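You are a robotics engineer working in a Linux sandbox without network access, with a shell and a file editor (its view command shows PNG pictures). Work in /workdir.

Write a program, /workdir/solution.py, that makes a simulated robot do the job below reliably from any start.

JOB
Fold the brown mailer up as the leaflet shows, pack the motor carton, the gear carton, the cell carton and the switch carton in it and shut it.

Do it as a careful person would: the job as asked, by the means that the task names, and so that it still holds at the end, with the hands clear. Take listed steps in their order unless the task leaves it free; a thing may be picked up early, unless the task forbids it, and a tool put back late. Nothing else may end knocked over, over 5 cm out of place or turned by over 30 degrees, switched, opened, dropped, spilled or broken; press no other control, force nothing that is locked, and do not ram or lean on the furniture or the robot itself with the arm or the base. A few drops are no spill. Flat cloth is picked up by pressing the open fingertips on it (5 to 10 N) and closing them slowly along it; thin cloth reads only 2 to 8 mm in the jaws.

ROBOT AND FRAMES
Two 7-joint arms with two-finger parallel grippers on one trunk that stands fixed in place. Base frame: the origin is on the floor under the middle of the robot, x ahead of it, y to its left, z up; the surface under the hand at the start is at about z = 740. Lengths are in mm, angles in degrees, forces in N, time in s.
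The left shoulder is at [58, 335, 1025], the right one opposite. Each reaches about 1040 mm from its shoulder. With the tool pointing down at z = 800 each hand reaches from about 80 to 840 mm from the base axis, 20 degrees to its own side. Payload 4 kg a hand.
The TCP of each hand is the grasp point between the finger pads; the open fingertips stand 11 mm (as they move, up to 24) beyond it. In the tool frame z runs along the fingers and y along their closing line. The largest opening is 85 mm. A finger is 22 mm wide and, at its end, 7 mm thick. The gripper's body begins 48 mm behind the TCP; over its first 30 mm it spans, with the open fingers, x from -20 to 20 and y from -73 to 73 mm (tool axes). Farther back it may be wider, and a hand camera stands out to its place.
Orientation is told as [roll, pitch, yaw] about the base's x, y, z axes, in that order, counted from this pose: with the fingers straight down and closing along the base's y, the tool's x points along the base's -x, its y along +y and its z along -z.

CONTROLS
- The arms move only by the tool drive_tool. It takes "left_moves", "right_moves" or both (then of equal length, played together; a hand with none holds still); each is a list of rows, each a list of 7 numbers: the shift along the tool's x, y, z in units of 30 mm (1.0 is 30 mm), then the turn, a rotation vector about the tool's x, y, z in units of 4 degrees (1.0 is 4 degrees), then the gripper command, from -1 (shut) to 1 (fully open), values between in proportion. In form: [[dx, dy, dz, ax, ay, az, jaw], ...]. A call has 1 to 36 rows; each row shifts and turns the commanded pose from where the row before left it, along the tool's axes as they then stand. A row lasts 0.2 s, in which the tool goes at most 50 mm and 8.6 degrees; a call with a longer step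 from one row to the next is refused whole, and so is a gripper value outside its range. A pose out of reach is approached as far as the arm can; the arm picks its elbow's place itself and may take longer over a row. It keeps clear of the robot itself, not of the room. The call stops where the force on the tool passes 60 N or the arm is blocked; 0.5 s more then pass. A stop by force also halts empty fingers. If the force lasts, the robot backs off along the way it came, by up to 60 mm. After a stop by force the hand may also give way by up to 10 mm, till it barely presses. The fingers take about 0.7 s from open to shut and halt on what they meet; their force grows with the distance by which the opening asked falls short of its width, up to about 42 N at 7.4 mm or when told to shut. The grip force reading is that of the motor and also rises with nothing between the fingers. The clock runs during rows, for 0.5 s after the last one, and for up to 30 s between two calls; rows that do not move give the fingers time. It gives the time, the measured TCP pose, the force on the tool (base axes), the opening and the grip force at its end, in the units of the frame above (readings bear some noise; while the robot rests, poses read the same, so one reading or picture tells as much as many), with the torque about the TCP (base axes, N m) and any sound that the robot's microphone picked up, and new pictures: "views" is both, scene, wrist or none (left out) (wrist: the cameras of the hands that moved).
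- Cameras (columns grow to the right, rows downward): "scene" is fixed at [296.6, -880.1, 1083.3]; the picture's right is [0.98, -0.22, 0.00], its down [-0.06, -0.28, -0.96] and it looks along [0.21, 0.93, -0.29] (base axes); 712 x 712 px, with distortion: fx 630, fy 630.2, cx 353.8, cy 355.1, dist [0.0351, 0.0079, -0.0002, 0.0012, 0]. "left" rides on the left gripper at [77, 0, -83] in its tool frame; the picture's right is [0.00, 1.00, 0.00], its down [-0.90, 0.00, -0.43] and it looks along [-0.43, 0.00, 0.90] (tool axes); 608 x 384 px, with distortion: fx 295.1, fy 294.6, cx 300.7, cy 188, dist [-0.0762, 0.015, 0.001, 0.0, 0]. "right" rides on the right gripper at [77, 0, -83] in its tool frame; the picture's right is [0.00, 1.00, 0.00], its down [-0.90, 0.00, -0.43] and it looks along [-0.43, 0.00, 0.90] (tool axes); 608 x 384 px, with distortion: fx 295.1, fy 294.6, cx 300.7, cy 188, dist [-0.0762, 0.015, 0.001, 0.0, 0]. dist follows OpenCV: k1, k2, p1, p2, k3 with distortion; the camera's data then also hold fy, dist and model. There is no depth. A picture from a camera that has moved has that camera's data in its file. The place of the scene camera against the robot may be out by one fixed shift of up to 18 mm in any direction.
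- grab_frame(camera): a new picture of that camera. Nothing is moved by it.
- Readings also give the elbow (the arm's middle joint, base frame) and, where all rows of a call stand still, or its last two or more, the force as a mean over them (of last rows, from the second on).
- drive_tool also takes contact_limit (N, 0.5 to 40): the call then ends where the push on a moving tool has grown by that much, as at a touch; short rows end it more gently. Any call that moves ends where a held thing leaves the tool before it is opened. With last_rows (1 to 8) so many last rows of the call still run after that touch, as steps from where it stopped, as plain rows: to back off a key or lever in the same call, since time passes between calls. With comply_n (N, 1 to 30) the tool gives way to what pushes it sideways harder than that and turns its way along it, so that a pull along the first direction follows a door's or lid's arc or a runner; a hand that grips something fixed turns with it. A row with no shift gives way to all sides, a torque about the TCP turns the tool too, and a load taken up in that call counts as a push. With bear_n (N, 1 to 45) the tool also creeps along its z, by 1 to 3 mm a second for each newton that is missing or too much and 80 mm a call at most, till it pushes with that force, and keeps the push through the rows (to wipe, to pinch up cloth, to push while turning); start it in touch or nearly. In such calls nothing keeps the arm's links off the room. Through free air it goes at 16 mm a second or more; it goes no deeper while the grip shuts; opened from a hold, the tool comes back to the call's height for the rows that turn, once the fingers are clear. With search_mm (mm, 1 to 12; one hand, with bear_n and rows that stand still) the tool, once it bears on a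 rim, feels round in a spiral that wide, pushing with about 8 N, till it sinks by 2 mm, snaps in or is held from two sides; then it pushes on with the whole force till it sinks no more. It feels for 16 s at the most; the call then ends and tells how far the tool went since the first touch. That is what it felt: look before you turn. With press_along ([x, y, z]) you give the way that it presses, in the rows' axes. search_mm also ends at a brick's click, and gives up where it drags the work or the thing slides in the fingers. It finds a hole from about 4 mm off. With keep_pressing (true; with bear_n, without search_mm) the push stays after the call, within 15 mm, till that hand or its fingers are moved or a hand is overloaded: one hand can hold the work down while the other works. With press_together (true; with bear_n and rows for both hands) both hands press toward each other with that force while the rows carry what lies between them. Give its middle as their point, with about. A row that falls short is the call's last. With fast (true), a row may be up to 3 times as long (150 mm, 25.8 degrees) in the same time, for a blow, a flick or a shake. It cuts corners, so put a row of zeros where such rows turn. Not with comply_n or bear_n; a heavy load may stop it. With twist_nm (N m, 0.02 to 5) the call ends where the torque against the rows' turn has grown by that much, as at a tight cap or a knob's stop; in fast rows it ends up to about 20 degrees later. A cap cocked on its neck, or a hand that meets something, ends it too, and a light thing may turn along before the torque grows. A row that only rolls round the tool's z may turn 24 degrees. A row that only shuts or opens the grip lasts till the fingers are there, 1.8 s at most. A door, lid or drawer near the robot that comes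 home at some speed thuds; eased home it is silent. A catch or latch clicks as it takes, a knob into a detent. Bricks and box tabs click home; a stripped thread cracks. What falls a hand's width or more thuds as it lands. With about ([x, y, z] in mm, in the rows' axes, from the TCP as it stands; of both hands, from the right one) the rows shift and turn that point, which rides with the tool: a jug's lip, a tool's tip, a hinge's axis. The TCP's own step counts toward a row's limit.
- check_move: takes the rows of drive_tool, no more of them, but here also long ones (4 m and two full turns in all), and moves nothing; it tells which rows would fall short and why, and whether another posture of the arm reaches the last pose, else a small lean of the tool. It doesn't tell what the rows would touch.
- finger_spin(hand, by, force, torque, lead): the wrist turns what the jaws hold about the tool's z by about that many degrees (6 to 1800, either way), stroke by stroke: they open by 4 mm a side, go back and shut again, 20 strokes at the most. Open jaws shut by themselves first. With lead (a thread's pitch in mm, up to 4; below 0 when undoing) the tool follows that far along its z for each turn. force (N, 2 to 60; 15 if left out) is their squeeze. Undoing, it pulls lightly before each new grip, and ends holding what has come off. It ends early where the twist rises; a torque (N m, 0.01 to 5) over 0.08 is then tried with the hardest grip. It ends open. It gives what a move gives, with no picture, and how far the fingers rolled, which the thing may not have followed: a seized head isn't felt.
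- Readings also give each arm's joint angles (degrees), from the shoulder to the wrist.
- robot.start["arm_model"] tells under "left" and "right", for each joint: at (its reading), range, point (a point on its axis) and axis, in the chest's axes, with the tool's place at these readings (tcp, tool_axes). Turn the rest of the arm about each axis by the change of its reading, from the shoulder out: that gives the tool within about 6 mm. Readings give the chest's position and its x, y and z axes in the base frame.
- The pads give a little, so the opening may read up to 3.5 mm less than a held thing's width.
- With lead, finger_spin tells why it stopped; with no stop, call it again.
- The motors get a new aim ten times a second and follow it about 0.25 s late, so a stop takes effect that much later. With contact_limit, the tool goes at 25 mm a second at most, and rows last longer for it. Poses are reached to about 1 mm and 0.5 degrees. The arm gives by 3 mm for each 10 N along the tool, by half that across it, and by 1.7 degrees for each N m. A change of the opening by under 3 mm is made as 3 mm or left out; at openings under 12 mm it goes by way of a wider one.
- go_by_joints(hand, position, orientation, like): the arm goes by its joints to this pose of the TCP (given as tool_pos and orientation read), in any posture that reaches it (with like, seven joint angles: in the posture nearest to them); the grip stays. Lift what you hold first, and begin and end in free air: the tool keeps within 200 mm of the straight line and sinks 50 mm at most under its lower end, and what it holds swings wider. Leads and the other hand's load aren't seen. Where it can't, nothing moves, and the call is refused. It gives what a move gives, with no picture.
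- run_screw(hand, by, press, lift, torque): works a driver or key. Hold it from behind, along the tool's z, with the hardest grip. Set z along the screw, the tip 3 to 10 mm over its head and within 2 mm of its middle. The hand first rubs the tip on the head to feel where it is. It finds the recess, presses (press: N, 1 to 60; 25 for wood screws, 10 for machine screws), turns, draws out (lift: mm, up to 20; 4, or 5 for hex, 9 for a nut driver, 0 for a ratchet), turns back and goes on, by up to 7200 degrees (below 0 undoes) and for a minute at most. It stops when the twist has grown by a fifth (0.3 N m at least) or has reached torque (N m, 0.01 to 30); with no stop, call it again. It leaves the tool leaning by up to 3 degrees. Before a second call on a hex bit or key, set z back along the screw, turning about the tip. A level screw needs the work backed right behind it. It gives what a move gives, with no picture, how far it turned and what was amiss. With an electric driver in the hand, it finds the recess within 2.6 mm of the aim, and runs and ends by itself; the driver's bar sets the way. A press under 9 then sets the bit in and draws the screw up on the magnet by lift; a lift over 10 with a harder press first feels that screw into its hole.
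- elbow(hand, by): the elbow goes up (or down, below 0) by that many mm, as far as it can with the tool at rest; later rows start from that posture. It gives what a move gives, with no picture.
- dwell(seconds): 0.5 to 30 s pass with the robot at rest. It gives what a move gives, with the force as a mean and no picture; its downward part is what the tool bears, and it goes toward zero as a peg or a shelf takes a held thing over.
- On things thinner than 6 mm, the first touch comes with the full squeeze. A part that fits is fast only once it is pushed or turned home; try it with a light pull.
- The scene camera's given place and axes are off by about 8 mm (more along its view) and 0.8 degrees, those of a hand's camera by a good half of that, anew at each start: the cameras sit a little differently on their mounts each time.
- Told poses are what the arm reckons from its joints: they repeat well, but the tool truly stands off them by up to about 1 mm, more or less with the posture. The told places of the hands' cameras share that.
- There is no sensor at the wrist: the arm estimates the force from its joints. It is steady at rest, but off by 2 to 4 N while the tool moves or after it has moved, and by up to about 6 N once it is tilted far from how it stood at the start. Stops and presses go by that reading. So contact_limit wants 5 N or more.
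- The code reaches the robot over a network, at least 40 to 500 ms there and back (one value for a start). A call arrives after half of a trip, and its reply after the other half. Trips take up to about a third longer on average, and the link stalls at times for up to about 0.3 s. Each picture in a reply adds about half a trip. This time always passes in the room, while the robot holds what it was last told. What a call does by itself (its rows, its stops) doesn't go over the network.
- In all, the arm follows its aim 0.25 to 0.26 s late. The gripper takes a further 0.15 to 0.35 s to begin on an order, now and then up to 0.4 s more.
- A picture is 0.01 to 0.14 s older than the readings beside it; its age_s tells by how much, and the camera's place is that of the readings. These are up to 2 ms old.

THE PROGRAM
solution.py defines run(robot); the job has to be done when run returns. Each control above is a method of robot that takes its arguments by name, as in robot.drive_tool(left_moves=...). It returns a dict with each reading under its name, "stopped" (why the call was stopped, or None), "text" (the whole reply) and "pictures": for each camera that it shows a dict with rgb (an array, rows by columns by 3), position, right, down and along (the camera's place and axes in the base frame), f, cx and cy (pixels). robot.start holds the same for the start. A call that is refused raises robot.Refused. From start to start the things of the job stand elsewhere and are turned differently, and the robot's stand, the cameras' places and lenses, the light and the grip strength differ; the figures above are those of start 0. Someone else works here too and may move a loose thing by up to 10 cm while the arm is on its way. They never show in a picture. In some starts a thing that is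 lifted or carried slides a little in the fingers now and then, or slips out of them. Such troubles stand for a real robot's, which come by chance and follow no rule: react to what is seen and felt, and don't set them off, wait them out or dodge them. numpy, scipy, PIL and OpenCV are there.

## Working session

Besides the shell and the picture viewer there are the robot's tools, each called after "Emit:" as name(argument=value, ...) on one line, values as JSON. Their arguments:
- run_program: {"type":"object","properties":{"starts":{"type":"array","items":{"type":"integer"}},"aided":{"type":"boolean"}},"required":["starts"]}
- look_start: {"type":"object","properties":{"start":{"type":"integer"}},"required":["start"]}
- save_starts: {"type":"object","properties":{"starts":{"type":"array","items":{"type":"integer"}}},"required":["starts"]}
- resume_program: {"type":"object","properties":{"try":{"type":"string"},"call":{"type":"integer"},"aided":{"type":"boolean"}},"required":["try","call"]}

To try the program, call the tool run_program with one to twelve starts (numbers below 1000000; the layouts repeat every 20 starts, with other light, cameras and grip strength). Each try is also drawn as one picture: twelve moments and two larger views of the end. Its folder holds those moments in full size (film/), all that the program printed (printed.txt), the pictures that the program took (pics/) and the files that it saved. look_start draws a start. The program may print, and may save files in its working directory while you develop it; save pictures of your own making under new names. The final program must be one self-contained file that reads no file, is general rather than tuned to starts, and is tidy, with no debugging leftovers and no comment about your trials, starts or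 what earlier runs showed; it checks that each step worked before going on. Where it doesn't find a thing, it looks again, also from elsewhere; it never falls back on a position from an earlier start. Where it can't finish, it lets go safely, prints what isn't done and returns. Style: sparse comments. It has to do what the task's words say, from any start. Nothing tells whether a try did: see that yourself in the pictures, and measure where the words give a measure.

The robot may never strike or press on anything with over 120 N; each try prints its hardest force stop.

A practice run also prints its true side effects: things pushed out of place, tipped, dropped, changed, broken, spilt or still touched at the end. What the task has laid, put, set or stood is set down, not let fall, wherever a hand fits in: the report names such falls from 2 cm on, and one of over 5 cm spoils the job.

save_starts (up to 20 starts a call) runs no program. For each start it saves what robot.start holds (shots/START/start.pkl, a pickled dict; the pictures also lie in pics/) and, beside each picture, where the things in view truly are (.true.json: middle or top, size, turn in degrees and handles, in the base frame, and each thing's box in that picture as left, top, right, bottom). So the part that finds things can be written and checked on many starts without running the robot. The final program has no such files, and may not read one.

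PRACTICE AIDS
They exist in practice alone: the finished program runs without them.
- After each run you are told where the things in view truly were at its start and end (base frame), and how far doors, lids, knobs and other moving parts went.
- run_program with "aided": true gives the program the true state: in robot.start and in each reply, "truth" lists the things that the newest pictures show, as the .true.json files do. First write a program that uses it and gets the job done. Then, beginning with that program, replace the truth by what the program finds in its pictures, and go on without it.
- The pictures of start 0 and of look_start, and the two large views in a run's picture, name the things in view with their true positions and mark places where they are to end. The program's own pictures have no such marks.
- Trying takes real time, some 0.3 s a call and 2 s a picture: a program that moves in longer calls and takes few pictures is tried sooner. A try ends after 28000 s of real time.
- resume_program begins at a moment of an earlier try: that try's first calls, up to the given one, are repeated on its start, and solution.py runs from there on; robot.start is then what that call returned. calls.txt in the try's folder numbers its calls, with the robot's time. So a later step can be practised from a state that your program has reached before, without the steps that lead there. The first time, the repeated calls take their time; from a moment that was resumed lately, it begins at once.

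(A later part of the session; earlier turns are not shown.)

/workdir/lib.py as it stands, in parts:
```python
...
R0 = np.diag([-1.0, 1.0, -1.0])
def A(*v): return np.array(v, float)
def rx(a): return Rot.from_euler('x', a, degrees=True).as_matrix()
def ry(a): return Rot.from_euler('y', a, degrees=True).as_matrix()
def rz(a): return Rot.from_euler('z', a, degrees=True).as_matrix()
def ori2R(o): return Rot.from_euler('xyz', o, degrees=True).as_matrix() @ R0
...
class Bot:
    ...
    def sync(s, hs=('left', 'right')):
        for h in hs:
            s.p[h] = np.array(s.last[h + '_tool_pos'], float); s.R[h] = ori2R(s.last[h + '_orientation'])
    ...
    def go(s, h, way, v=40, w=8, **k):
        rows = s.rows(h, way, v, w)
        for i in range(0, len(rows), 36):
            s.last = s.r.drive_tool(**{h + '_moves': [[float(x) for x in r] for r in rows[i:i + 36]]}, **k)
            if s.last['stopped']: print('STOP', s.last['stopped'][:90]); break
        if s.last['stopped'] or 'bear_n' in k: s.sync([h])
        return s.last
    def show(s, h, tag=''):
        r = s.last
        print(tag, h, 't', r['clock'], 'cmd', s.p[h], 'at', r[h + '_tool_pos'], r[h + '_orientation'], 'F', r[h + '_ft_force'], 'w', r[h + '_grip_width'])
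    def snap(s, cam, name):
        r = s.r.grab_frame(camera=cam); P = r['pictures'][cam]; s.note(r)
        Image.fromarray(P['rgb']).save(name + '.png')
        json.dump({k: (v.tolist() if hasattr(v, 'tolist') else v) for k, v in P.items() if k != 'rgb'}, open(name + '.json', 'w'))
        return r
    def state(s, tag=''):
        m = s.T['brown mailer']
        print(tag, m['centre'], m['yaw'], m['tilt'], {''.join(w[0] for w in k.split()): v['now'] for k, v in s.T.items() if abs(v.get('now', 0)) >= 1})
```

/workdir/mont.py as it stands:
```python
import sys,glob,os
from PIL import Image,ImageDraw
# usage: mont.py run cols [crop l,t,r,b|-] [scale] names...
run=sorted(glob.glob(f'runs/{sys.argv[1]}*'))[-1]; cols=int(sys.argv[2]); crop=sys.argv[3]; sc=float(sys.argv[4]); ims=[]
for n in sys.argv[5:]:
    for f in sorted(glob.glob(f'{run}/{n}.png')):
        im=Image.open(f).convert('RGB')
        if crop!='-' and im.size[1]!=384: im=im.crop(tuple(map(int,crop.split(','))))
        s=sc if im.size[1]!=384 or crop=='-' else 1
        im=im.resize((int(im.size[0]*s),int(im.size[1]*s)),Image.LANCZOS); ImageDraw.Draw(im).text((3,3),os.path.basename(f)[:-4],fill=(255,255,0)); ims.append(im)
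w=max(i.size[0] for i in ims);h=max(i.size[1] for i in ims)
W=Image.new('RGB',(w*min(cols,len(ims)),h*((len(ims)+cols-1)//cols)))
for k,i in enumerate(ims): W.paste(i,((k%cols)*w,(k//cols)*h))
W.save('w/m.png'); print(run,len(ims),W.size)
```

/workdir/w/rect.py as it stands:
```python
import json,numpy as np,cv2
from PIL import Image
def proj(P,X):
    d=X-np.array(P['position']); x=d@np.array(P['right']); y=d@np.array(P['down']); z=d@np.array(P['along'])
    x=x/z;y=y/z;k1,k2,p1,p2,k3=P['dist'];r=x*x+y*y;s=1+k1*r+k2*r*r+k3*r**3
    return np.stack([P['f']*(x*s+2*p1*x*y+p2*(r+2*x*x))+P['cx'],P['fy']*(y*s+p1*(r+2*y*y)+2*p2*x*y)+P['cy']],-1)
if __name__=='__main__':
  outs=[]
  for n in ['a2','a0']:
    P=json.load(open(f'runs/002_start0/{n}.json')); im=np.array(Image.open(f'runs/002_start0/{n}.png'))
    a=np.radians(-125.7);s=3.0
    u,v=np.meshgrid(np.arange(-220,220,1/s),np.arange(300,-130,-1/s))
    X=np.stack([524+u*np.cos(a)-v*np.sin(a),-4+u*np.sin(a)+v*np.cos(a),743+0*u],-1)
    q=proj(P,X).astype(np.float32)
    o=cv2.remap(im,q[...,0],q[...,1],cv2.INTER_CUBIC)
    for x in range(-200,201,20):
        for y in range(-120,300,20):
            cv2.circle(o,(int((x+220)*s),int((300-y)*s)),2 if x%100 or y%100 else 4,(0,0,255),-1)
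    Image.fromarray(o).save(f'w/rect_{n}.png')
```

Emit:
resume_program(try="005_start14", call=4, aided=true)

```text
start 14: the program ran to its end; ended at 19 s after 5 calls; force stops 0; side effects: kit mailer is still touched; picture: runs/009_start14/film.png
truly, at the start (base frame, mm): brown mailer middle [558.0, -33.0, 741.0], turned -95.0 degrees; motor carton middle [634.0, 253.0, 755.0], turned -105.0 degrees; brown mailer inside top [562.0, -33.0, 743.0], turned -95.0 degrees; gear carton middle [632.0, -413.0, 754.0], turned -84.0 degrees; cell carton middle [544.0, -423.0, 753.0], turned -88.0 degrees; switch carton middle [720.0, 237.0, 753.0], turned -101.0 degrees; brown mailer left inner wall middle [573.0, 148.0, 741.0], turned to 0.0 degrees (shut 90.0, open 0.0); brown mailer left wall top middle [571.0, 116.0, 741.0], turned to 0.0 degrees (shut 90.0, open 0.0); brown mailer left front ear middle [483.0, 84.0, 741.0], turned to -0.0 degrees (shut 90.0, open 0.0); brown mailer left outer wall middle [568.0, 84.0, 741.0], turned to -0.0 degrees (shut 90.0, open 0.0); brown mailer right inner wall middle [543.0, -214.0, 741.0], turned to 0.0 degrees (shut 90.0, open 0.0); brown mailer right wall top middle [545.0, -182.0, 741.0], turned to 0.0 degrees (shut 90.0, open 0.0); brown mailer left back ear middle [651.0, 70.0, 741.0], turned to 0.0 degrees (shut 90.0, open 0.0); brown mailer right front ear middle [465.0, -135.0, 741.0], turned to -0.0 degrees (shut 90.0, open 0.0); brown mailer right outer wall middle [548.0, -150.0, 741.0], turned to -0.0 degrees (shut 90.0, open 0.0); white kit tray middle [677.0, 245.0, 745.0], turned -101.0 degrees
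truly, at the end (base frame, mm): brown mailer middle [564.0, -34.0, 741.0], turned -94.0 degrees; motor carton middle [634.0, 253.0, 755.0], turned -105.0 degrees; brown mailer inside top [568.0, -34.0, 743.0], turned -94.0 degrees; gear carton middle [632.0, -413.0, 754.0], turned -84.0 degrees; cell carton middle [544.0, -423.0, 753.0], turned -88.0 degrees; switch carton middle [720.0, 237.0, 753.0], turned -101.0 degrees; brown mailer left outer wall middle [572.0, 84.0, 741.0], turned to 0.0 degrees (shut 90.0, open 0.0); brown mailer front wall middle [479.0, -28.0, 741.0], turned to 0.0 degrees (shut 90.0, open 0.0); brown mailer left wall top middle [575.0, 116.0, 742.0], turned to -0.0 degrees (shut 90.0, open 0.0); brown mailer left front ear middle [488.0, 82.0, 742.0], turned to 0.0 degrees (shut 90.0, open 0.0); brown mailer left back ear middle [656.0, 70.0, 742.0], turned to 0.1 degrees (shut 90.0, open 0.0); brown mailer back wall middle [650.0, -40.0, 742.0], turned to 0.0 degrees (shut 90.0, open 0.0); brown mailer left inner wall middle [577.0, 148.0, 742.0], turned to -0.0 degrees (shut 90.0, open 0.0); brown mailer right front ear middle [473.0, -137.0, 742.0], turned to 0.0 degrees (shut 90.0, open 0.0); brown mailer left lid wing middle [741.0, 53.0, 742.0], turned to 0.1 degrees (shut 90.0, open 0.0); brown mailer right outer wall middle [556.0, -151.0, 742.0], turned to 0.3 degrees (shut 90.0, open 0.0)
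truly, parts that move: brown mailer left inner wall turns from 90 (shut) to 0 (open) degrees: 0 at the start, 0 to 0 on the way, -0 at the end; brown mailer left wall top turns from 90 (shut) to 0 (open) degrees: 0 at the start, 0 to 0 on the way, -0 at the end; brown mailer left front ear turns from 90 (shut) to 0 (open) degrees: -0 at the start, -0 to -0 on the way, 0 at the end; brown mailer left outer wall turns from 90 (shut) to 0 (open) degrees: -0 at the start, -0 to 0.1 on the way, 0 at the end; brown mailer right inner wall turns from 90 (shut) to 0 (open) degrees: 0 at the start, 0 to 0 on the way, 0 at the end; brown mailer right wall top turns from 90 (shut) to 0 (open) degrees: 0 at the start, 0 to 0 on the way, -0 at the end; brown mailer left back ear turns from 90 (shut) to 0 (open) degrees: 0 at the start, 0 to 0.1 on the way, 0.1 at the end; brown mailer right front ear turns from 90 (shut) to 0 (open) degrees: -0 at the start, -0 to -0 on the way, 0 at the end
STOP stopped in row 6 (right hand): the force on the tool changed by as much as was asked; the 
touch [ -21.8 -118.8    0.3]
push [ -21.4 -110.1   -0.1] [-9.7, -1.1, 3.7]
up [-22.4 -87.5  36.4] [0.8, -0.5, -0.5]
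 [564.0, -34.0, 741.0] -94.0 0 {}
```

```bash
cd /workdir; cat lib.py > solution.py; cat >> solution.py <<'EOF'
import time
def run(robot):
    t0 = time.time()
    b = Bot(robot)
    def frame():
        m = b.T['brown mailer']; C = A(*m['centre'][:2], 740); M = rz(m['yaw']); Y = rz(m['yaw'] + 90)
        return C, M, Y, lambda u, v, z: C + M @ A(u, v, z)
    for tilt, g, N, v in [(0, 70, 4, 4), (0, 70, 15, 4), (0, 0, 6, 8), (30, 70, 6, 3), (0, 70, 6, 4), (0, 70, 6, 4)]:
        C, M, Y, W = frame()
        if C[0] < 478: break
        RL = Y @ rx(-tilt) @ rz(90) @ R0; L = 16 if g else 24
        dn = list(RL.T @ A(0, 0, -1))
        b.go('left', [(W(0, 0, 25) - L * RL[:, 2], RL, g)] + [(None, None, None)] * 3 + [(W(0, 0, 5 + tilt / 6) - L * RL[:, 2], RL, g)])
        b.go('left', [(None, None, None)] * 5, bear_n=N, press_along=dn); p0 = b.p['left'].copy(); b.show('left', 'press')
        b.go('left', [(b.p['left'] + A(-24, 0, 0), None, None)], v=v, bear_n=N, press_along=dn); print('  drag', b.p['left'] - p0, b.last['left_ft_force'])
        b.go('left', [(b.p['left'] + A(0, 0, 30), None, None)])
        b.snap('left', 'd'); b.state((tilt, g, N, v))
    C, M, Y, W = frame()
    RL = Y @ rx(-30) @ rz(90) @ R0; dn = list(RL.T @ A(0, 0, -1))
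    b.go('left', [(W(-50, 0, 30) - 16 * RL[:, 2], RL, 70), (W(-50, 0, 11) - 16 * RL[:, 2], RL, 70)])
    b.go('left', [(None, None, None)] * 2, bear_n=15, press_along=dn, keep_pressing=True); b.show('left', 'hold')
    if C[0] > 480: return
    off = A(-11, 0, 24); U = 45
    R = Y @ ry(-30) @ R0
    tip = lambda: M.T @ (A(*b.last['right_tool_pos']) + b.R['right'] @ off - C)
    b.go('right', [(W(U, -130, 60) - R @ off, R, 0), (W(U, -130, -14) - R @ off, R, 0), (W(U, -107, -14) - R @ off, R, 0)] + [(None, None, None)] * 2, v=25); b.show('right')
    b.snap('right', 'e')
    for v, z in [(-105, -5), (-103, 3), (-98, 12), (-88, 25), (-72, 35), (-58, 40)]:
        b.go('right', [(W(U, v, z) - R @ off, R, 0)] + [(None, None, None)] * 2, v=5)
        b.snap('right', 's%03d' % -v); print((v, z), tip(), b.last['right_ft_force'], b.last['right_torque'], b.T['front wall']['now'])
    b.go('right', [(W(U, -110, 30) - R @ off, R, 0)] + [(None, None, None)] * 2, v=20)
    b.snap('right', 'u90'); b.state('   released')
    for v in [-43, -28]:
        b.go('right', [(W(U, v, 38) - R @ off, R, 0)] + [(None, None, None)] * 2, v=12); b.show('right', v)
        b.snap('right', 't%d' % -v); b.state()
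        b.go('right', [(W(U, -110, 30) - R @ off, R, 0)], v=25)
        b.snap('right', 'u%d' % -v); b.state('   released')
    robot.dwell(seconds=10); b.snap('right', 'v'); b.state('   10 s')
    print(time.time() - t0)
EOF
```

```text
(no output)
```

Emit:
run_program(starts=[14], aided=true)

```text
start 14: the program ran to its end; ended at 47 s after 32 calls; force stops 0; side effects: kit mailer is still touched; picture: runs/010_start14/film.png
truly, at the start (base frame, mm): brown mailer middle [558.0, -33.0, 741.0], turned -95.0 degrees; motor carton middle [634.0, 253.0, 755.0], turned -105.0 degrees; brown mailer inside top [562.0, -33.0, 743.0], turned -95.0 degrees; gear carton middle [632.0, -413.0, 754.0], turned -84.0 degrees; cell carton middle [544.0, -423.0, 753.0], turned -88.0 degrees; switch carton middle [720.0, 237.0, 753.0], turned -101.0 degrees; brown mailer left inner wall middle [573.0, 148.0, 741.0], turned to 0.0 degrees (shut 90.0, open 0.0); brown mailer left wall top middle [571.0, 116.0, 741.0], turned to 0.0 degrees (shut 90.0, open 0.0); brown mailer left front ear middle [483.0, 84.0, 741.0], turned to -0.0 degrees (shut 90.0, open 0.0); brown mailer left outer wall middle [568.0, 84.0, 741.0], turned to -0.0 degrees (shut 90.0, open 0.0); brown mailer right inner wall middle [543.0, -214.0, 741.0], turned to 0.0 degrees (shut 90.0, open 0.0); brown mailer right wall top middle [545.0, -182.0, 741.0], turned to 0.0 degrees (shut 90.0, open 0.0); brown mailer left back ear middle [651.0, 70.0, 741.0], turned to 0.0 degrees (shut 90.0, open 0.0); brown mailer right front ear middle [465.0, -135.0, 741.0], turned to -0.0 degrees (shut 90.0, open 0.0); brown mailer right outer wall middle [548.0, -150.0, 741.0], turned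 to -0.0 degrees (shut 90.0, open 0.0); white kit tray middle [677.0, 245.0, 745.0], turned -101.0 degrees
truly, at the end (base frame, mm): brown mailer middle [495.0, -36.0, 741.0], turned -95.0 degrees; motor carton middle [634.0, 253.0, 755.0], turned -105.0 degrees; brown mailer inside top [499.0, -36.0, 743.0], turned -95.0 degrees; gear carton middle [632.0, -413.0, 754.0], turned -84.0 degrees; cell carton middle [544.0, -423.0, 753.0], turned -88.0 degrees; switch carton middle [720.0, 237.0, 753.0], turned -101.0 degrees; brown mailer left outer wall middle [505.0, 81.0, 741.0], turned to 0.0 degrees (shut 90.0, open 0.0); brown mailer left wall top middle [507.0, 113.0, 741.0], turned to 0.0 degrees (shut 90.0, open 0.0); brown mailer left front ear middle [420.0, 80.0, 742.0], turned to 0.1 degrees (shut 90.0, open 0.0); brown mailer front wall middle [410.0, -29.0, 742.0], turned to 0.1 degrees (shut 90.0, open 0.0); brown mailer left back ear middle [588.0, 67.0, 742.0], turned to 0.1 degrees (shut 90.0, open 0.0); brown mailer back wall middle [581.0, -43.0, 741.0], turned to 0.0 degrees (shut 90.0, open 0.0); brown mailer left inner wall middle [510.0, 145.0, 742.0], turned to 0.0 degrees (shut 90.0, open 0.0); brown mailer right outer wall middle [486.0, -153.0, 742.0], turned to 0.1 degrees (shut 90.0, open 0.0); brown mailer left lid wing middle [673.0, 48.0, 742.0], turned to 0.0 degrees (shut 90.0, open 0.0); brown mailer lid middle [664.0, -50.0, 742.0], turned to 0.0 degrees (shut 90.0, open 0.0)
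truly, parts that move: brown mailer left inner wall turns from 90 (shut) to 0 (open) degrees: 0 at the start, 0 to 0 on the way, 0 at the end; brown mailer left wall top turns from 90 (shut) to 0 (open) degrees: 0 at the start, 0 to 0 on the way, 0 at the end; brown mailer left front ear turns from 90 (shut) to 0 (open) degrees: -0 at the start, -0 to 0.1 on the way, 0.1 at the end; brown mailer left outer wall turns from 90 (shut) to 0 (open) degrees: -0 at the start, -0 to -0 on the way, 0 at the end; brown mailer right inner wall turns from 90 (shut) to 0 (open) degrees: 0 at the start, 0 to 0 on the way, 0 at the end; brown mailer right wall top turns from 90 (shut) to 0 (open) degrees: 0 at the start, 0 to 0 on the way, -0 at the end; brown mailer left back ear turns from 90 (shut) to 0 (open) degrees: 0 at the start, 0 to 0.1 on the way, 0.1 at the end; brown mailer right front ear turns from 90 (shut) to 0 (open) degrees: -0 at the start, -0 to -0 on the way, 0 at the end
press left t 5.4 cmd [558.3 -33.5 759.3] at [558.3, -33.5, 759.3] [0.0, 0.1, 84.9] F [-0.6, 1.4, 4.4] w 70.3
  drag [-24.7   0.   -0.2] [1.9, 1.5, 2.5]
(0, 70, 4, 4) [550.0, -33.0, 741.0] -95.0 0 {}
press left t 12.4 cmd [551.1 -33.2 758.4] at [551.1, -33.2, 758.4] [0.1, 0.2, 84.9] F [-2.4, 4.1, 15.1] w 72.1
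  drag [-17.7  -1.3  -0.4] [5.6, 2.3, 12.5]
STOP stopped in row 1 (left hand): the held thing left the tool; the commanded pose is now the 
(0, 70, 15, 4) [538.0, -34.0, 742.0] -95.0 0 {}
press left t 19.3 cmd [538.2 -34.5 766.8] at [538.2, -34.5, 766.8] [-0.3, 0.1, 85.0] F [-0.9, 1.1, 6.4] w 0.0
  drag [-21.2   0.2   0.2] [4.5, 1.8, 8.7]
(0, 0, 6, 8) [527.0, -34.0, 741.0] -95.0 0 {}
press left t 26.2 cmd [524.9 -25.6 762.2] at [524.9, -25.6, 762.2] [0.2, 30.0, 84.9] F [0.7, 2.5, 5.8] w 70.7
  drag [-21.7   0.4   0.1] [3.7, 0.5, 5.3]
(30, 70, 6, 3) [515.0, -35.0, 741.0] -94.0 0 {}
press left t 33.9 cmd [512.7 -35.2 758.9] at [512.7, -35.2, 758.9] [0.2, 0.0, 85.9] F [0.4, 1.6, 6.1] w 70.7
  drag [-22.4  -0.1   0.3] [2.8, 1.5, 3.8]
(0, 70, 6, 4) [506.0, -35.0, 742.0] -95.0 0 {}
press left t 40.8 cmd [504.1 -34.7 758.9] at [504.1, -34.7, 758.9] [0.1, 0.0, 85.0] F [0.1, 3.4, 6.1] w 70.3
  drag [-21.8  -0.5   0.1] [1.8, 1.4, 6.8]
(0, 70, 6, 4) [495.0, -36.0, 741.0] -95.0 0 {}
hold left t 47.0 cmd [497.9  20.8 761.5] at [497.9, 20.8, 761.5] [0.5, 29.9, 84.8] F [-1.8, 0.0, 12.9] w 71.8
```

```bash
cd /workdir; head -c 700 runs/010*/printed.txt
```

```text
press left t 5.4 cmd [558.3 -33.5 759.3] at [558.3, -33.5, 759.3] [0.0, 0.1, 84.9] F [-0.6, 1.4, 4.4] w 70.3
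  drag [-24.7   0.   -0.2] [1.9, 1.5, 2.5]
(0, 70, 4, 4) [550.0, -33.0, 741.0] -95.0 0 {}
press left t 12.4 cmd [551.1 -33.2 758.4] at [551.1, -33.2, 758.4] [0.1, 0.2, 84.9] F [-2.4, 4.1, 15.1] w 72.1
  drag [-17.7  -1.3  -0.4] [5.6, 2.3, 12.5]
STOP stopped in row 1 (left hand): the held thing left the tool; the commanded pose is now the 
(0, 70, 15, 4) [538.0, -34.0, 742.0] -95.0 0 {}
press left t 19.3 cmd [538.2 -34.5 766.8] at [538.2, -34.5, 766.8] [-0.3, 0.1, 85.0] F [-0.9, 1.1, 6.4] w 0.0
  drag [-21.2   0.2   0.2] [4.5, 1.8, 8.7]
(0, 0, 6, 8) [527.0, -34.0, 741.0] -95.0 0 {}
pre
```

```bash
cd /workdir; cat lib.py > solution.py; cat >> solution.py <<'EOF'
import time
def run(robot):
    t0 = time.time()
    b = Bot(robot)
    C = A(495, -36, 740); M = rz(-95); Y = rz(-5); W = lambda u, v, z: C + M @ A(u, v, z)
    off = A(-11, 0, 24); U = 45
    R = Y @ ry(-30) @ R0
    tip = lambda: M.T @ (A(*b.last['right_tool_pos']) + ori2R(b.last['right_orientation']) @ off - C)
    b.go('right', [(W(U, -130, 60) - R @ off, R, 0), (W(U, -130, -20) - R @ off, R, 0), (W(U, -105, -20) - R @ off, R, 0)] + [(None, None, None)] * 2, v=25); b.show('right')
    for v, z in [(-105, -16), (-105, -10), (-104, -3), (-102, 4), (-98, 12), (-88, 25), (-72, 35), (-58, 40)]:
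        b.go('right', [(W(U, v, z) - R @ off, R, 0)] + [(None, None, None)] * 2, v=5)
        b.snap('right', 's%03d' % -v); print((v, z), tip(), b.last['right_ft_force'], b.last['right_torque'], b.T['front wall']['now'])
    b.go('right', [(W(U, -110, 30) - R @ off, R, 0)] + [(None, None, None)] * 2, v=20)
    b.snap('right', 'u90'); b.state('   released')
    for v in [-43, -28]:
        b.go('right', [(W(U, v, 38) - R @ off, R, 0)] + [(None, None, None)] * 2, v=12); b.show('right', v)
        b.snap('right', 't%d' % -v); b.state()
        b.go('right', [(W(U, -110, 30) - R @ off, R, 0)], v=25)
        b.snap('right', 'u%d' % -v); b.state('   released')
    robot.dwell(seconds=10); b.snap('right', 'v'); b.state('   10 s')
    print(time.time() - t0)
EOF
```

```text
(no output)
```

Emit:
resume_program(try="010_start14", call=32, aided=true)

```text
start 14: the program ran to its end; ended at 92 s after 29 calls; force stops 0; side effects: kit mailer is still touched; picture: runs/011_start14/film.png
truly, at the start (base frame, mm): brown mailer middle [558.0, -33.0, 741.0], turned -95.0 degrees; motor carton middle [634.0, 253.0, 755.0], turned -105.0 degrees; brown mailer inside top [562.0, -33.0, 743.0], turned -95.0 degrees; gear carton middle [632.0, -413.0, 754.0], turned -84.0 degrees; cell carton middle [544.0, -423.0, 753.0], turned -88.0 degrees; switch carton middle [720.0, 237.0, 753.0], turned -101.0 degrees; brown mailer left inner wall middle [573.0, 148.0, 741.0], turned to 0.0 degrees (shut 90.0, open 0.0); brown mailer left wall top middle [571.0, 116.0, 741.0], turned to 0.0 degrees (shut 90.0, open 0.0); brown mailer left front ear middle [483.0, 84.0, 741.0], turned to -0.0 degrees (shut 90.0, open 0.0); brown mailer left outer wall middle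 [568.0, 84.0, 741.0], turned to -0.0 degrees (shut 90.0, open 0.0); brown mailer right inner wall middle [543.0, -214.0, 741.0], turned to 0.0 degrees (shut 90.0, open 0.0); brown mailer right wall top middle [545.0, -182.0, 741.0], turned to 0.0 degrees (shut 90.0, open 0.0); brown mailer left back ear middle [651.0, 70.0, 741.0], turned to 0.0 degrees (shut 90.0, open 0.0); brown mailer right front ear middle [465.0, -135.0, 741.0], turned to -0.0 degrees (shut 90.0, open 0.0); brown mailer right outer wall middle [548.0, -150.0, 741.0], turned to -0.0 degrees (shut 90.0, open 0.0); white kit tray middle [677.0, 245.0, 745.0], turned -101.0 degrees
truly, at the end (base frame, mm): brown mailer middle [523.0, -30.0, 741.0], turned -80.0 degrees; motor carton middle [634.0, 253.0, 755.0], turned -105.0 degrees; brown mailer inside top [527.0, -29.0, 743.0], turned -80.0 degrees; gear carton middle [632.0, -413.0, 754.0], turned -84.0 degrees; cell carton middle [544.0, -423.0, 753.0], turned -88.0 degrees; switch carton middle [720.0, 237.0, 753.0], turned -101.0 degrees; brown mailer left outer wall middle [503.0, 86.0, 742.0], turned to 0.1 degrees (shut 90.0, open 0.0); brown mailer front wall middle [445.0, -44.0, 759.0], turned to 38.2 degrees (shut 90.0, open 0.0); brown mailer left front ear middle [427.0, 64.0, 758.0], turned to -1.5 degrees (shut 90.0, open 0.0); brown mailer left wall top middle [497.0, 117.0, 742.0], turned to 0.0 degrees (shut 90.0, open 0.0); brown mailer left back ear middle [587.0, 93.0, 742.0], turned to 0.3 degrees (shut 90.0, open 0.0); brown mailer back wall middle [608.0, -15.0, 742.0], turned to 0.0 degrees (shut 90.0, open 0.0); brown mailer left inner wall middle [492.0, 149.0, 742.0], turned to 0.0 degrees (shut 90.0, open 0.0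); brown mailer right front ear middle [465.0, -152.0, 759.0], turned to 0.0 degrees (shut 90.0, open 0.0); brown mailer right outer wall middle [544.0, -146.0, 742.0], turned to 0.0 degrees (shut 90.0, open 0.0); brown mailer left lid wing middle [674.0, 96.0, 742.0], turned to 0.2 degrees (shut 90.0, open 0.0)
truly, parts that move: brown mailer left inner wall turns from 90 (shut) to 0 (open) degrees: 0 at the start, 0 to 0 on the way, 0 at the end; brown mailer left wall top turns from 90 (shut) to 0 (open) degrees: 0 at the start, 0 to 0 on the way, 0 at the end; brown mailer left front ear turns from 90 (shut) to 0 (open) degrees: -0 at the start, -1.5 to 0.1 on the way, -1.5 at the end; brown mailer left outer wall turns from 90 (shut) to 0 (open) degrees: -0 at the start, -0 to 0.3 on the way, 0.1 at the end; brown mailer right inner wall turns from 90 (shut) to 0 (open) degrees: 0 at the start, 0 to 0 on the way, 0 at the end; brown mailer right wall top turns from 90 (shut) to 0 (open) degrees: 0 at the start, 0 to 0 on the way, -0 at the end; brown mailer left back ear turns from 90 (shut) to 0 (open) degrees: 0 at the start, 0 to 0.3 on the way, 0.3 at the end; brown mailer right front ear turns from 90 (shut) to 0 (open) degrees: -0 at the start, -0 to -0 on the way, 0 at the end
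 right t 51.9 cmd [365.  -69.8 735.3] at [364.9, -69.5, 735.5] [0.1, -29.8, -4.9] F [0.0, 0.2, -1.9] w 0.0
(-105, -16) [  44.7 -104.6  -16.4] [1.3, -0.5, -1.8] [-0.04, -0.04, 0.06] 0.1
(-105, -10) [  44.8 -105.3  -10.6] [-0.9, -0.7, -2.5] [-0.02, 0.01, 0.06] 3.4
(-104, -3) [  45.2 -104.4   -3.9] [0.2, -0.7, -4.4] [-0.03, 0.21, 0.04] 10.0
(-102, 4) [  45.5 -102.5    2.7] [-1.0, -1.9, -5.4] [-0.08, 0.19, 0.07] 15.9
(-98, 12) [ 45.4 -99.3  10.8] [-3.6, -1.3, -5.7] [-0.07, -0.22, 0.09] 24.6
(-88, 25) [ 45.6 -89.4  24.6] [-6.0, -1.6, -2.3] [-0.16, -0.35, 0.08] 41.0
(-72, 35) [ 44.  -73.7  34.8] [-2.2, 1.0, -3.2] [-0.32, 0.0, -0.1] 60.2
(-58, 40) [ 45.2 -59.9  39. ] [-4.7, -1.1, -3.4] [-0.16, 0.0, 0.11] 72.8
   released [502.0, -36.0, 741.0] -92.0 0 {'fw': 36.4}
-43 right t 73.2 cmd [426.8 -75.2 793.3] at [424.3, -77.0, 791.9] [-0.1, -29.6, -5.0] F [-5.0, -1.9, -0.9] w 0.0
 [513.0, -33.0, 742.0] -86.0 0 {'fw': 71.5}
   released [513.0, -33.0, 741.0] -86.0 0 {'fw': 38.1}
-28 right t 78.1 cmd [441.7 -76.5 793.3] at [439.0, -78.2, 791.0] [0.0, -29.5, -5.0] F [-6.3, -1.1, -4.1] w 0.0
 [524.0, -30.0, 742.0] -80.0 0 {'lfe': -1.5, 'fw': 70.0}
   released [524.0, -30.0, 741.0] -80.0 0 {'lfe': -1.5, 'fw': 38.2}
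   10 s [523.0, -30.0, 741.0] -80.0 0 {'lfe': -1.5, 'fw': 38.2}
146.97414207458496
```

```bash
cd /workdir; python3 mont.py 011 4 - 0.5 's???' 't*' 'u*'
```

```text
runs/011_start14 12 (1216, 576)
```

View /workdir/w/m.png

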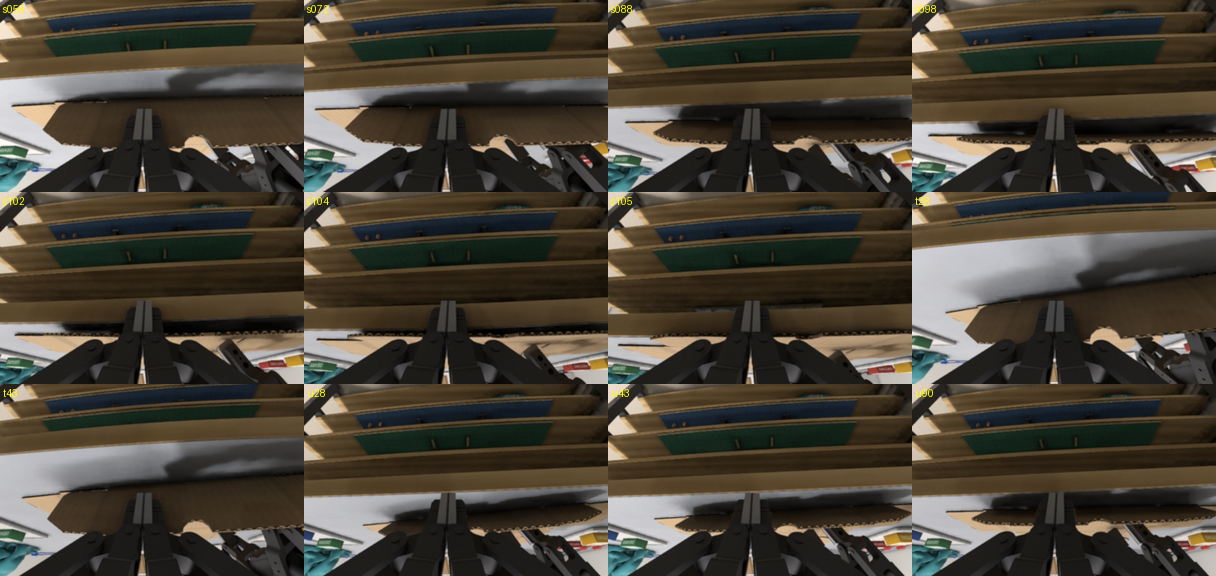

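```bash
cd /workdir
cat lib.py > solution.py; cat >> solution.py <<'EOF'
import time
def run(robot):
    t0 = time.time()
    b = Bot(robot)
    C = A(495, -36, 740); M = rz(-95); Y = rz(-5); W = lambda u, v, z: C + M @ A(u, v, z)
    off = A(-11, 0, 24); U = 25
    R = Y @ ry(-30) @ R0
    b.go('right', [(W(U, -130, 60) - R @ off, R, 0), (W(U, -130, -20) - R @ off, R, 0), (W(U, -106, -20) - R @ off, R, 0)], v=25)
    b.go('right', [(W(U, v, z) - R @ off, R, 0) for v, z in [(-105, -5), (-102, 4), (-98, 12), (-88, 25), (-72, 35), (-62, 38), (-110, 30), (-130, 60)]], v=10)
    b.go('left', [(b.p['left'] + A(0, 0, 30), None, None)])
    b.sync(); b.go('left', [(b.p['left'] + A(0, 250, 150), R0, None)])
    b.snap('right', 'a'); b.state()
    m = b.T['brown mailer']; C = A(*m['centre'][:2], 740); M = rz(m['yaw']); Y = rz(m['yaw'] + 90)
    def pose(a, r):
        t = np.radians(a)
        return W(30, -56.5 - r * np.cos(t), 1.5 + r * np.sin(t)), Y @ ry(a - 90) @ rz(-90) @ R0
    a = b.T['front wall']['now']
    b.go('right', [(*pose(a, 100), 24), (*pose(a, 57), 24)]); b.show('right')
    b.go('right', [(None, None, 0)]); b.show('right')
    for top in [70, 90, 110, 130, 150]:
        b.go('right', [(*pose(x, 57), 0) for x in np.linspace(a, top, 1 + int((top - a) / 7))[1:]] + [(None, None, None)]); b.show('right', top)
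        b.snap('right', 'b%03d' % top); b.state('  held')
        if top == 110:
            robot.dwell(seconds=8)
        a = top - 30
        b.go('right', [(*pose(x, 57), 0) for x in np.linspace(top, a, 5)[1:]] + [(None, None, 50)] * 4)
        b.snap('right', 'c%03d' % top); b.state('  free')
        b.go('right', [(None, None, 0)])
    print(time.time() - t0)
EOF
```

```text
(no output)
```

Emit:
resume_program(try="010_start14", call=32, aided=true)

```text
start 14: the program ran to its end; ended at 116 s after 33 calls; force stops 0; side effects: kit mailer front is still touched; picture: runs/012_start14/film.png
truly, at the start (base frame, mm): brown mailer middle [558.0, -33.0, 741.0], turned -95.0 degrees; motor carton middle [634.0, 253.0, 755.0], turned -105.0 degrees; brown mailer inside top [562.0, -33.0, 743.0], turned -95.0 degrees; gear carton middle [632.0, -413.0, 754.0], turned -84.0 degrees; cell carton middle [544.0, -423.0, 753.0], turned -88.0 degrees; switch carton middle [720.0, 237.0, 753.0], turned -101.0 degrees; brown mailer left inner wall middle [573.0, 148.0, 741.0], turned to 0.0 degrees (shut 90.0, open 0.0); brown mailer left wall top middle [571.0, 116.0, 741.0], turned to 0.0 degrees (shut 90.0, open 0.0); brown mailer left front ear middle [483.0, 84.0, 741.0], turned to -0.0 degrees (shut 90.0, open 0.0); brown mailer left outer wall middle [568.0, 84.0, 741.0], turned to -0.0 degrees (shut 90.0, open 0.0); brown mailer right inner wall middle [543.0, -214.0, 741.0], turned to 0.0 degrees (shut 90.0, open 0.0); brown mailer right wall top middle [545.0, -182.0, 741.0], turned to 0.0 degrees (shut 90.0, open 0.0); brown mailer left back ear middle [651.0, 70.0, 741.0], turned to 0.0 degrees (shut 90.0, open 0.0); brown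 mailer right front ear middle [465.0, -135.0, 741.0], turned to -0.0 degrees (shut 90.0, open 0.0); brown mailer right outer wall middle [548.0, -150.0, 741.0], turned to -0.0 degrees (shut 90.0, open 0.0); white kit tray middle [677.0, 245.0, 745.0], turned -101.0 degrees
truly, at the end (base frame, mm): brown mailer middle [503.0, -40.0, 743.0], turned -93.0 degrees; motor carton middle [634.0, 253.0, 755.0], turned -105.0 degrees; brown mailer inside top [507.0, -40.0, 744.0], turned -93.0 degrees; gear carton middle [632.0, -413.0, 754.0], turned -84.0 degrees; cell carton middle [544.0, -423.0, 753.0], turned -88.0 degrees; switch carton middle [720.0, 237.0, 753.0], turned -101.0 degrees; brown mailer front wall middle [458.0, -37.0, 771.0], turned to 110.3 degrees (shut 90.0, open 0.0); brown mailer right front ear middle [450.0, -147.0, 770.0], turned to -1.1 degrees (shut 90.0, open 0.0); brown mailer right outer wall middle [496.0, -157.0, 743.0], turned to 0.0 degrees (shut 90.0, open 0.0); brown mailer back wall middle [589.0, -45.0, 742.0], turned to 1.3 degrees (shut 90.0, open 0.0); brown mailer left front ear middle [463.0, 73.0, 770.0], turned to -1.1 degrees (shut 90.0, open 0.0); brown mailer right wall top middle [494.0, -189.0, 743.0], turned to 0.0 degrees (shut 90.0, open 0.0); brown mailer right back ear middle [581.0, -155.0, 742.0], turned to 0.3 degrees (shut 90.0, open 0.0); brown mailer left outer wall middle [510.0, 77.0, 743.0], turned to 0.0 degrees (shut 90.0, open 0.0); brown mailer right inner wall middle [492.0, -221.0, 743.0], turned to 0.0 degrees (shut 90.0, open 0.0); brown mailer left wall top middle [512.0, 110.0, 743.0], turned to 0.1 degrees (shut 90.0, open 0.0)
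truly, parts that move: brown mailer left inner wall turns from 90 (shut) to 0 (open) degrees: 0 at the start, 0 to 0 on the way, 0 at the end; brown mailer left wall top turns from 90 (shut) to 0 (open) degrees: 0 at the start, 0 to 0.1 on the way, 0.1 at the end; brown mailer left front ear turns from 90 (shut) to 0 (open) degrees: -0 at the start, -6.7 to 0.1 on the way, -1.1 at the end; brown mailer left outer wall turns from 90 (shut) to 0 (open) degrees: -0 at the start, -0 to 0.2 on the way, 0 at the end; brown mailer right inner wall turns from 90 (shut) to 0 (open) degrees: 0 at the start, 0 to 0 on the way, 0 at the end; brown mailer right wall top turns from 90 (shut) to 0 (open) degrees: 0 at the start, 0 to 0 on the way, 0 at the end; brown mailer left back ear turns from 90 (shut) to 0 (open) degrees: 0 at the start, 0 to 0.2 on the way, 0.2 at the end; brown mailer right front ear turns from 90 (shut) to 0 (open) degrees: -0 at the start, -6.7 to -0 on the way, -1.1 at the end
 [500.0, -36.0, 742.0] -93.0 0 {'fw': 30.7}
 right t 64.3 cmd [393.1 -60.4 770.6] at [393.6, -61.0, 770.5] [59.3, -0.2, -93.3] F [0.9, -0.9, 2.2] w 24.1
 right t 65.8 cmd [393.1 -60.4 770.6] at [393.4, -60.1, 770.7] [59.3, -0.2, -93.3] F [0.9, -0.7, 1.4] w 2.8
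70 right t 68.1 cmd [422.5 -62.  795.1] at [422.6, -61.2, 796.2] [20.3, 0.0, -93.1] F [0.1, -1.5, -0.3] w 2.8
  held [501.0, -35.0, 742.0] -93.0 1 {'fw': 68.3}
  free [500.0, -37.0, 742.0] -93.0 0 {'fw': 34.0}
90 right t 76.9 cmd [442.  -63.  798.5] at [442.5, -63.0, 800.0] [0.5, -0.1, -93.0] F [-0.7, 0.4, -1.9] w 2.8
  held [502.0, -37.0, 742.0] -93.0 0 {'fw': 88.5}
  free [503.0, -38.0, 742.0] -93.0 0 {'fw': 44.7}
110 right t 85.4 cmd [461.5 -64.  795.1] at [465.3, -63.8, 802.6] [-19.5, -0.2, -93.0] F [0.0, -1.6, 10.6] w 3.1
  held [503.0, -38.0, 741.0] -93.0 0 {'fw': 108.4}
  free [505.0, -38.0, 742.0] -93.0 0 {'fw': 63.3}
130 right t 102.0 cmd [478.6 -64.9 785.2] at [480.6, -65.4, 789.5] [-39.9, 0.0, -93.1] F [0.6, -1.2, 5.6] w 2.8
  held [499.0, -39.0, 741.0] -93.0 0 {'fw': 129.5}
  free [505.0, -38.0, 742.0] -93.0 0 {'fw': 71.9}
150 right t 110.3 cmd [491.3 -65.6 770. ] at [489.1, -65.9, 779.3] [-51.3, 0.1, -93.5] F [-1.8, 1.1, 1.0] w 3.1
  held [502.0, -39.0, 742.0] -94.0 0 {'lfe': -6.7, 'fw': 139.8, 'rfe': -6.7}
  free [507.0, -39.0, 742.0] -93.0 0 {'lfe': -1.1, 'fw': 81.2, 'rfe': -1.1}
226.56255173683167
```

```bash
cd /workdir; python3 mont.py 012 4 - 0.5 a 'b???' 'c???'
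```

```text
runs/012_start14 11 (1216, 576)
```

View /workdir/w/m.png

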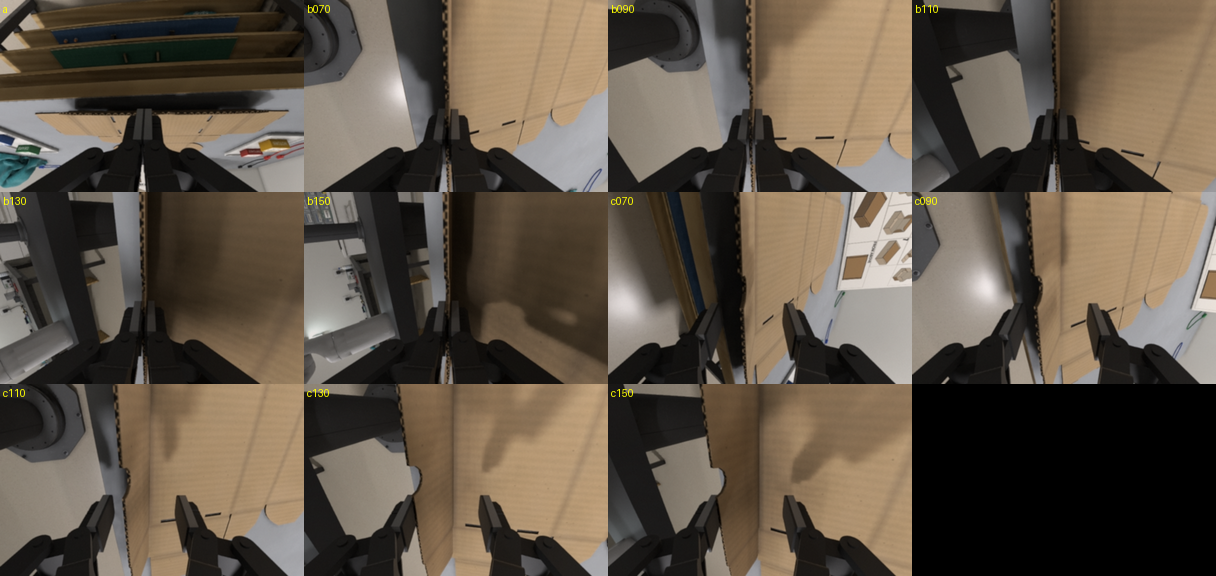

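```bash
cd /workdir; python3 - <<'EOF'
s=open('solution.py').read()
i=s.index("    for top in [70, 90")
s=s[:i]+'''    def to(x, n=None):
        nonlocal a
        way = [(*pose(y, 57), 0) for y in np.linspace(a, x, 2 + int(abs(x - a) / 8.1))[1:]]; a = x
        return way
    def free(tag, x):
        b.go('right', to(x) + [(None, None, 60)] * 4, w=8.5)
        b.snap('right', 'c'); b.state(tag); b.go('right', [(None, None, 0)])
    b.go('right', to(125), w=8.5); b.snap('right', 'c'); b.state('held'); b.show('right')
    free('quick', 68)
    b.go('right', to(125), w=8.5); robot.dwell(seconds=10); b.snap('right', 'c'); b.state('held')
    free('10 s', 75)
    b.go('right', to(125) + to(80) + to(125) + to(80) + to(125), w=8.5); b.snap('right', 'c'); b.state('held')
    free('3 cycles', 78)
    b.go('right', to(125), w=8.5); robot.dwell(seconds=20); b.snap('right', 'c'); b.state('held')
    free('20 s', 85)
    robot.dwell(seconds=0.5)
    b.go('right', [(None, None, 60)] * 4); robot.dwell(seconds=20); b.snap('right', 'c'); b.state('free 20 s')
    print(time.time() - t0)
'''
open('solution.py','w').write(s)
EOF
```

```text
(no output)
```

Emit:
resume_program(try="010_start14", call=32, aided=true)

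```text
start 14: the program ran to its end; ended at 165 s after 33 calls; force stops 0; side effects: none; picture: runs/013_start14/film.png
truly, at the start (base frame, mm): brown mailer middle [558.0, -33.0, 741.0], turned -95.0 degrees; motor carton middle [634.0, 253.0, 755.0], turned -105.0 degrees; brown mailer inside top [562.0, -33.0, 743.0], turned -95.0 degrees; gear carton middle [632.0, -413.0, 754.0], turned -84.0 degrees; cell carton middle [544.0, -423.0, 753.0], turned -88.0 degrees; switch carton middle [720.0, 237.0, 753.0], turned -101.0 degrees; brown mailer left inner wall middle [573.0, 148.0, 741.0], turned to 0.0 degrees (shut 90.0, open 0.0); brown mailer left wall top middle [571.0, 116.0, 741.0], turned to 0.0 degrees (shut 90.0, open 0.0); brown mailer left front ear middle [483.0, 84.0, 741.0], turned to -0.0 degrees (shut 90.0, open 0.0); brown mailer left outer wall middle [568.0, 84.0, 741.0], turned to -0.0 degrees (shut 90.0, open 0.0); brown mailer right inner wall middle [543.0, -214.0, 741.0], turned to 0.0 degrees (shut 90.0, open 0.0); brown mailer right wall top middle [545.0, -182.0, 741.0], turned to 0.0 degrees (shut 90.0, open 0.0); brown mailer left back ear middle [651.0, 70.0, 741.0], turned to 0.0 degrees (shut 90.0, open 0.0); brown mailer right front ear middle [465.0, -135.0, 741.0], turned to -0.0 degrees (shut 90.0, open 0.0); brown mailer right outer wall middle [548.0, -150.0, 741.0], turned to -0.0 degrees (shut 90.0, open 0.0); white kit tray middle [677.0, 245.0, 745.0], turned -101.0 degrees
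truly, at the end (base frame, mm): brown mailer middle [501.0, -37.0, 742.0], turned -93.0 degrees; motor carton middle [634.0, 253.0, 755.0], turned -105.0 degrees; brown mailer inside top [505.0, -37.0, 743.0], turned -93.0 degrees; gear carton middle [632.0, -413.0, 754.0], turned -84.0 degrees; cell carton middle [544.0, -423.0, 753.0], turned -88.0 degrees; switch carton middle [720.0, 237.0, 753.0], turned -101.0 degrees; brown mailer front wall middle [437.0, -33.0, 769.0], turned to 73.5 degrees (shut 90.0, open 0.0); brown mailer right front ear middle [431.0, -143.0, 768.0], turned to 0.0 degrees (shut 90.0, open 0.0); brown mailer right outer wall middle [495.0, -154.0, 742.0], turned to 0.1 degrees (shut 90.0, open 0.0); brown mailer left front ear middle [443.0, 76.0, 768.0], turned to 0.1 degrees (shut 90.0, open 0.0); brown mailer right wall top middle [493.0, -187.0, 742.0], turned to -0.0 degrees (shut 90.0, open 0.0); brown mailer back wall middle [587.0, -42.0, 742.0], turned to -0.0 degrees (shut 90.0, open 0.0); brown mailer left outer wall middle [508.0, 80.0, 742.0], turned to 0.0 degrees (shut 90.0, open 0.0); brown mailer right inner wall middle [491.0, -218.0, 742.0], turned to -0.0 degrees (shut 90.0, open 0.0); brown mailer right back ear middle [579.0, -151.0, 742.0], turned to 0.4 degrees (shut 90.0, open 0.0); brown mailer left wall top middle [510.0, 113.0, 742.0], turned to 0.0 degrees (shut 90.0, open 0.0)
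truly, parts that move: brown mailer left inner wall turns from 90 (shut) to 0 (open) degrees: 0 at the start, 0 to 0 on the way, 0 at the end; brown mailer left wall top turns from 90 (shut) to 0 (open) degrees: 0 at the start, 0 to 0 on the way, 0 at the end; brown mailer left front ear turns from 90 (shut) to 0 (open) degrees: -0 at the start, -0 to 0.1 on the way, 0.1 at the end; brown mailer left outer wall turns from 90 (shut) to 0 (open) degrees: -0 at the start, -0 to 0.4 on the way, 0 at the end; brown mailer right inner wall turns from 90 (shut) to 0 (open) degrees: 0 at the start, 0 to 0 on the way, -0 at the end; brown mailer right wall top turns from 90 (shut) to 0 (open) degrees: 0 at the start, 0 to 0 on the way, -0 at the end; brown mailer left back ear turns from 90 (shut) to 0 (open) degrees: 0 at the start, 0 to 0.4 on the way, 0.4 at the end; brown mailer right front ear turns from 90 (shut) to 0 (open) degrees: -0 at the start, -0 to -0 on the way, 0 at the end
 [500.0, -36.0, 742.0] -93.0 0 {'fw': 30.7}
 right t 64.3 cmd [393.1 -60.4 770.6] at [393.4, -60.5, 769.9] [59.3, 0.0, -93.3] F [1.2, -1.0, 2.1] w 24.1
 right t 65.8 cmd [393.1 -60.4 770.6] at [393.5, -60.5, 770.2] [59.3, 0.0, -93.3] F [1.3, -0.8, 2.1] w 2.8
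held [501.0, -36.0, 742.0] -93.0 0 {'fw': 124.3}
 right t 70.2 cmd [474.7 -64.7 788.2] at [474.6, -65.7, 788.4] [-34.8, 0.1, -93.3] F [-1.9, 0.8, 0.2] w 2.8
quick [499.0, -36.0, 742.0] -93.0 0 {'fw': 65.8}
held [501.0, -37.0, 742.0] -93.0 0 {'fw': 124.3}
10 s [502.0, -37.0, 742.0] -93.0 0 {'fw': 73.4}
held [500.0, -38.0, 741.0] -93.0 0 {'fw': 124.7}
3 cycles [501.0, -37.0, 742.0] -93.0 0 {'fw': 73.5}
held [500.0, -37.0, 741.0] -93.0 0 {'fw': 124.3}
20 s [501.0, -37.0, 742.0] -93.0 0 {'fw': 73.5}
free 20 s [501.0, -37.0, 742.0] -93.0 0 {'fw': 73.5}
288.6326630115509
```

```bash
cd /workdir
cat > w/top.py <<'EOF'
import pickle,json,numpy as np,cv2,sys
sys.path.insert(0,'w')
from rect import proj
from PIL import Image
outs=[]
s=0.3
y,x=np.meshgrid(np.arange(660,-660,-1/s),np.arange(1100,-50,-1/s))
X=np.stack([x,y,740+0*x],-1)
for i in range(20):
    S=pickle.load(open(f'shots/{i}/start.pkl','rb')); o=np.zeros(x.shape+(3,),np.uint8)
    for c in ['scene','left','right']:
        P=S['pictures'][c]; q=proj(P,X).astype(np.float32); d=X-P['position']; z=d@P['along']
        r=np.hypot(d@P['right'],d@P['down'])/z
        im=cv2.remap(P['rgb'],q[...,0],q[...,1],cv2.INTER_LINEAR)
        ok=(z>0)&(r<1.5)&(q[...,0]>0)&(q[...,0]<P['rgb'].shape[1]-1)&(q[...,1]>0)&(q[...,1]<(240 if c!='scene' else 711))
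        o[ok]=im[ok]
    for xx in range(0,1100,200):
        for yy in range(-600,601,200): cv2.circle(o,(int((660-yy)*s),int((1100-xx)*s)),2,(255,0,0),-1)
    cv2.putText(o,str(i),(5,20),0,0.7,(255,255,0),2)
    outs.append(o)
Image.fromarray(np.vstack([np.hstack(outs[k*5:k*5+5]) for k in range(4)])).save('w/m.png')
EOF
python3 w/top.py
```

```text
(no output)
```

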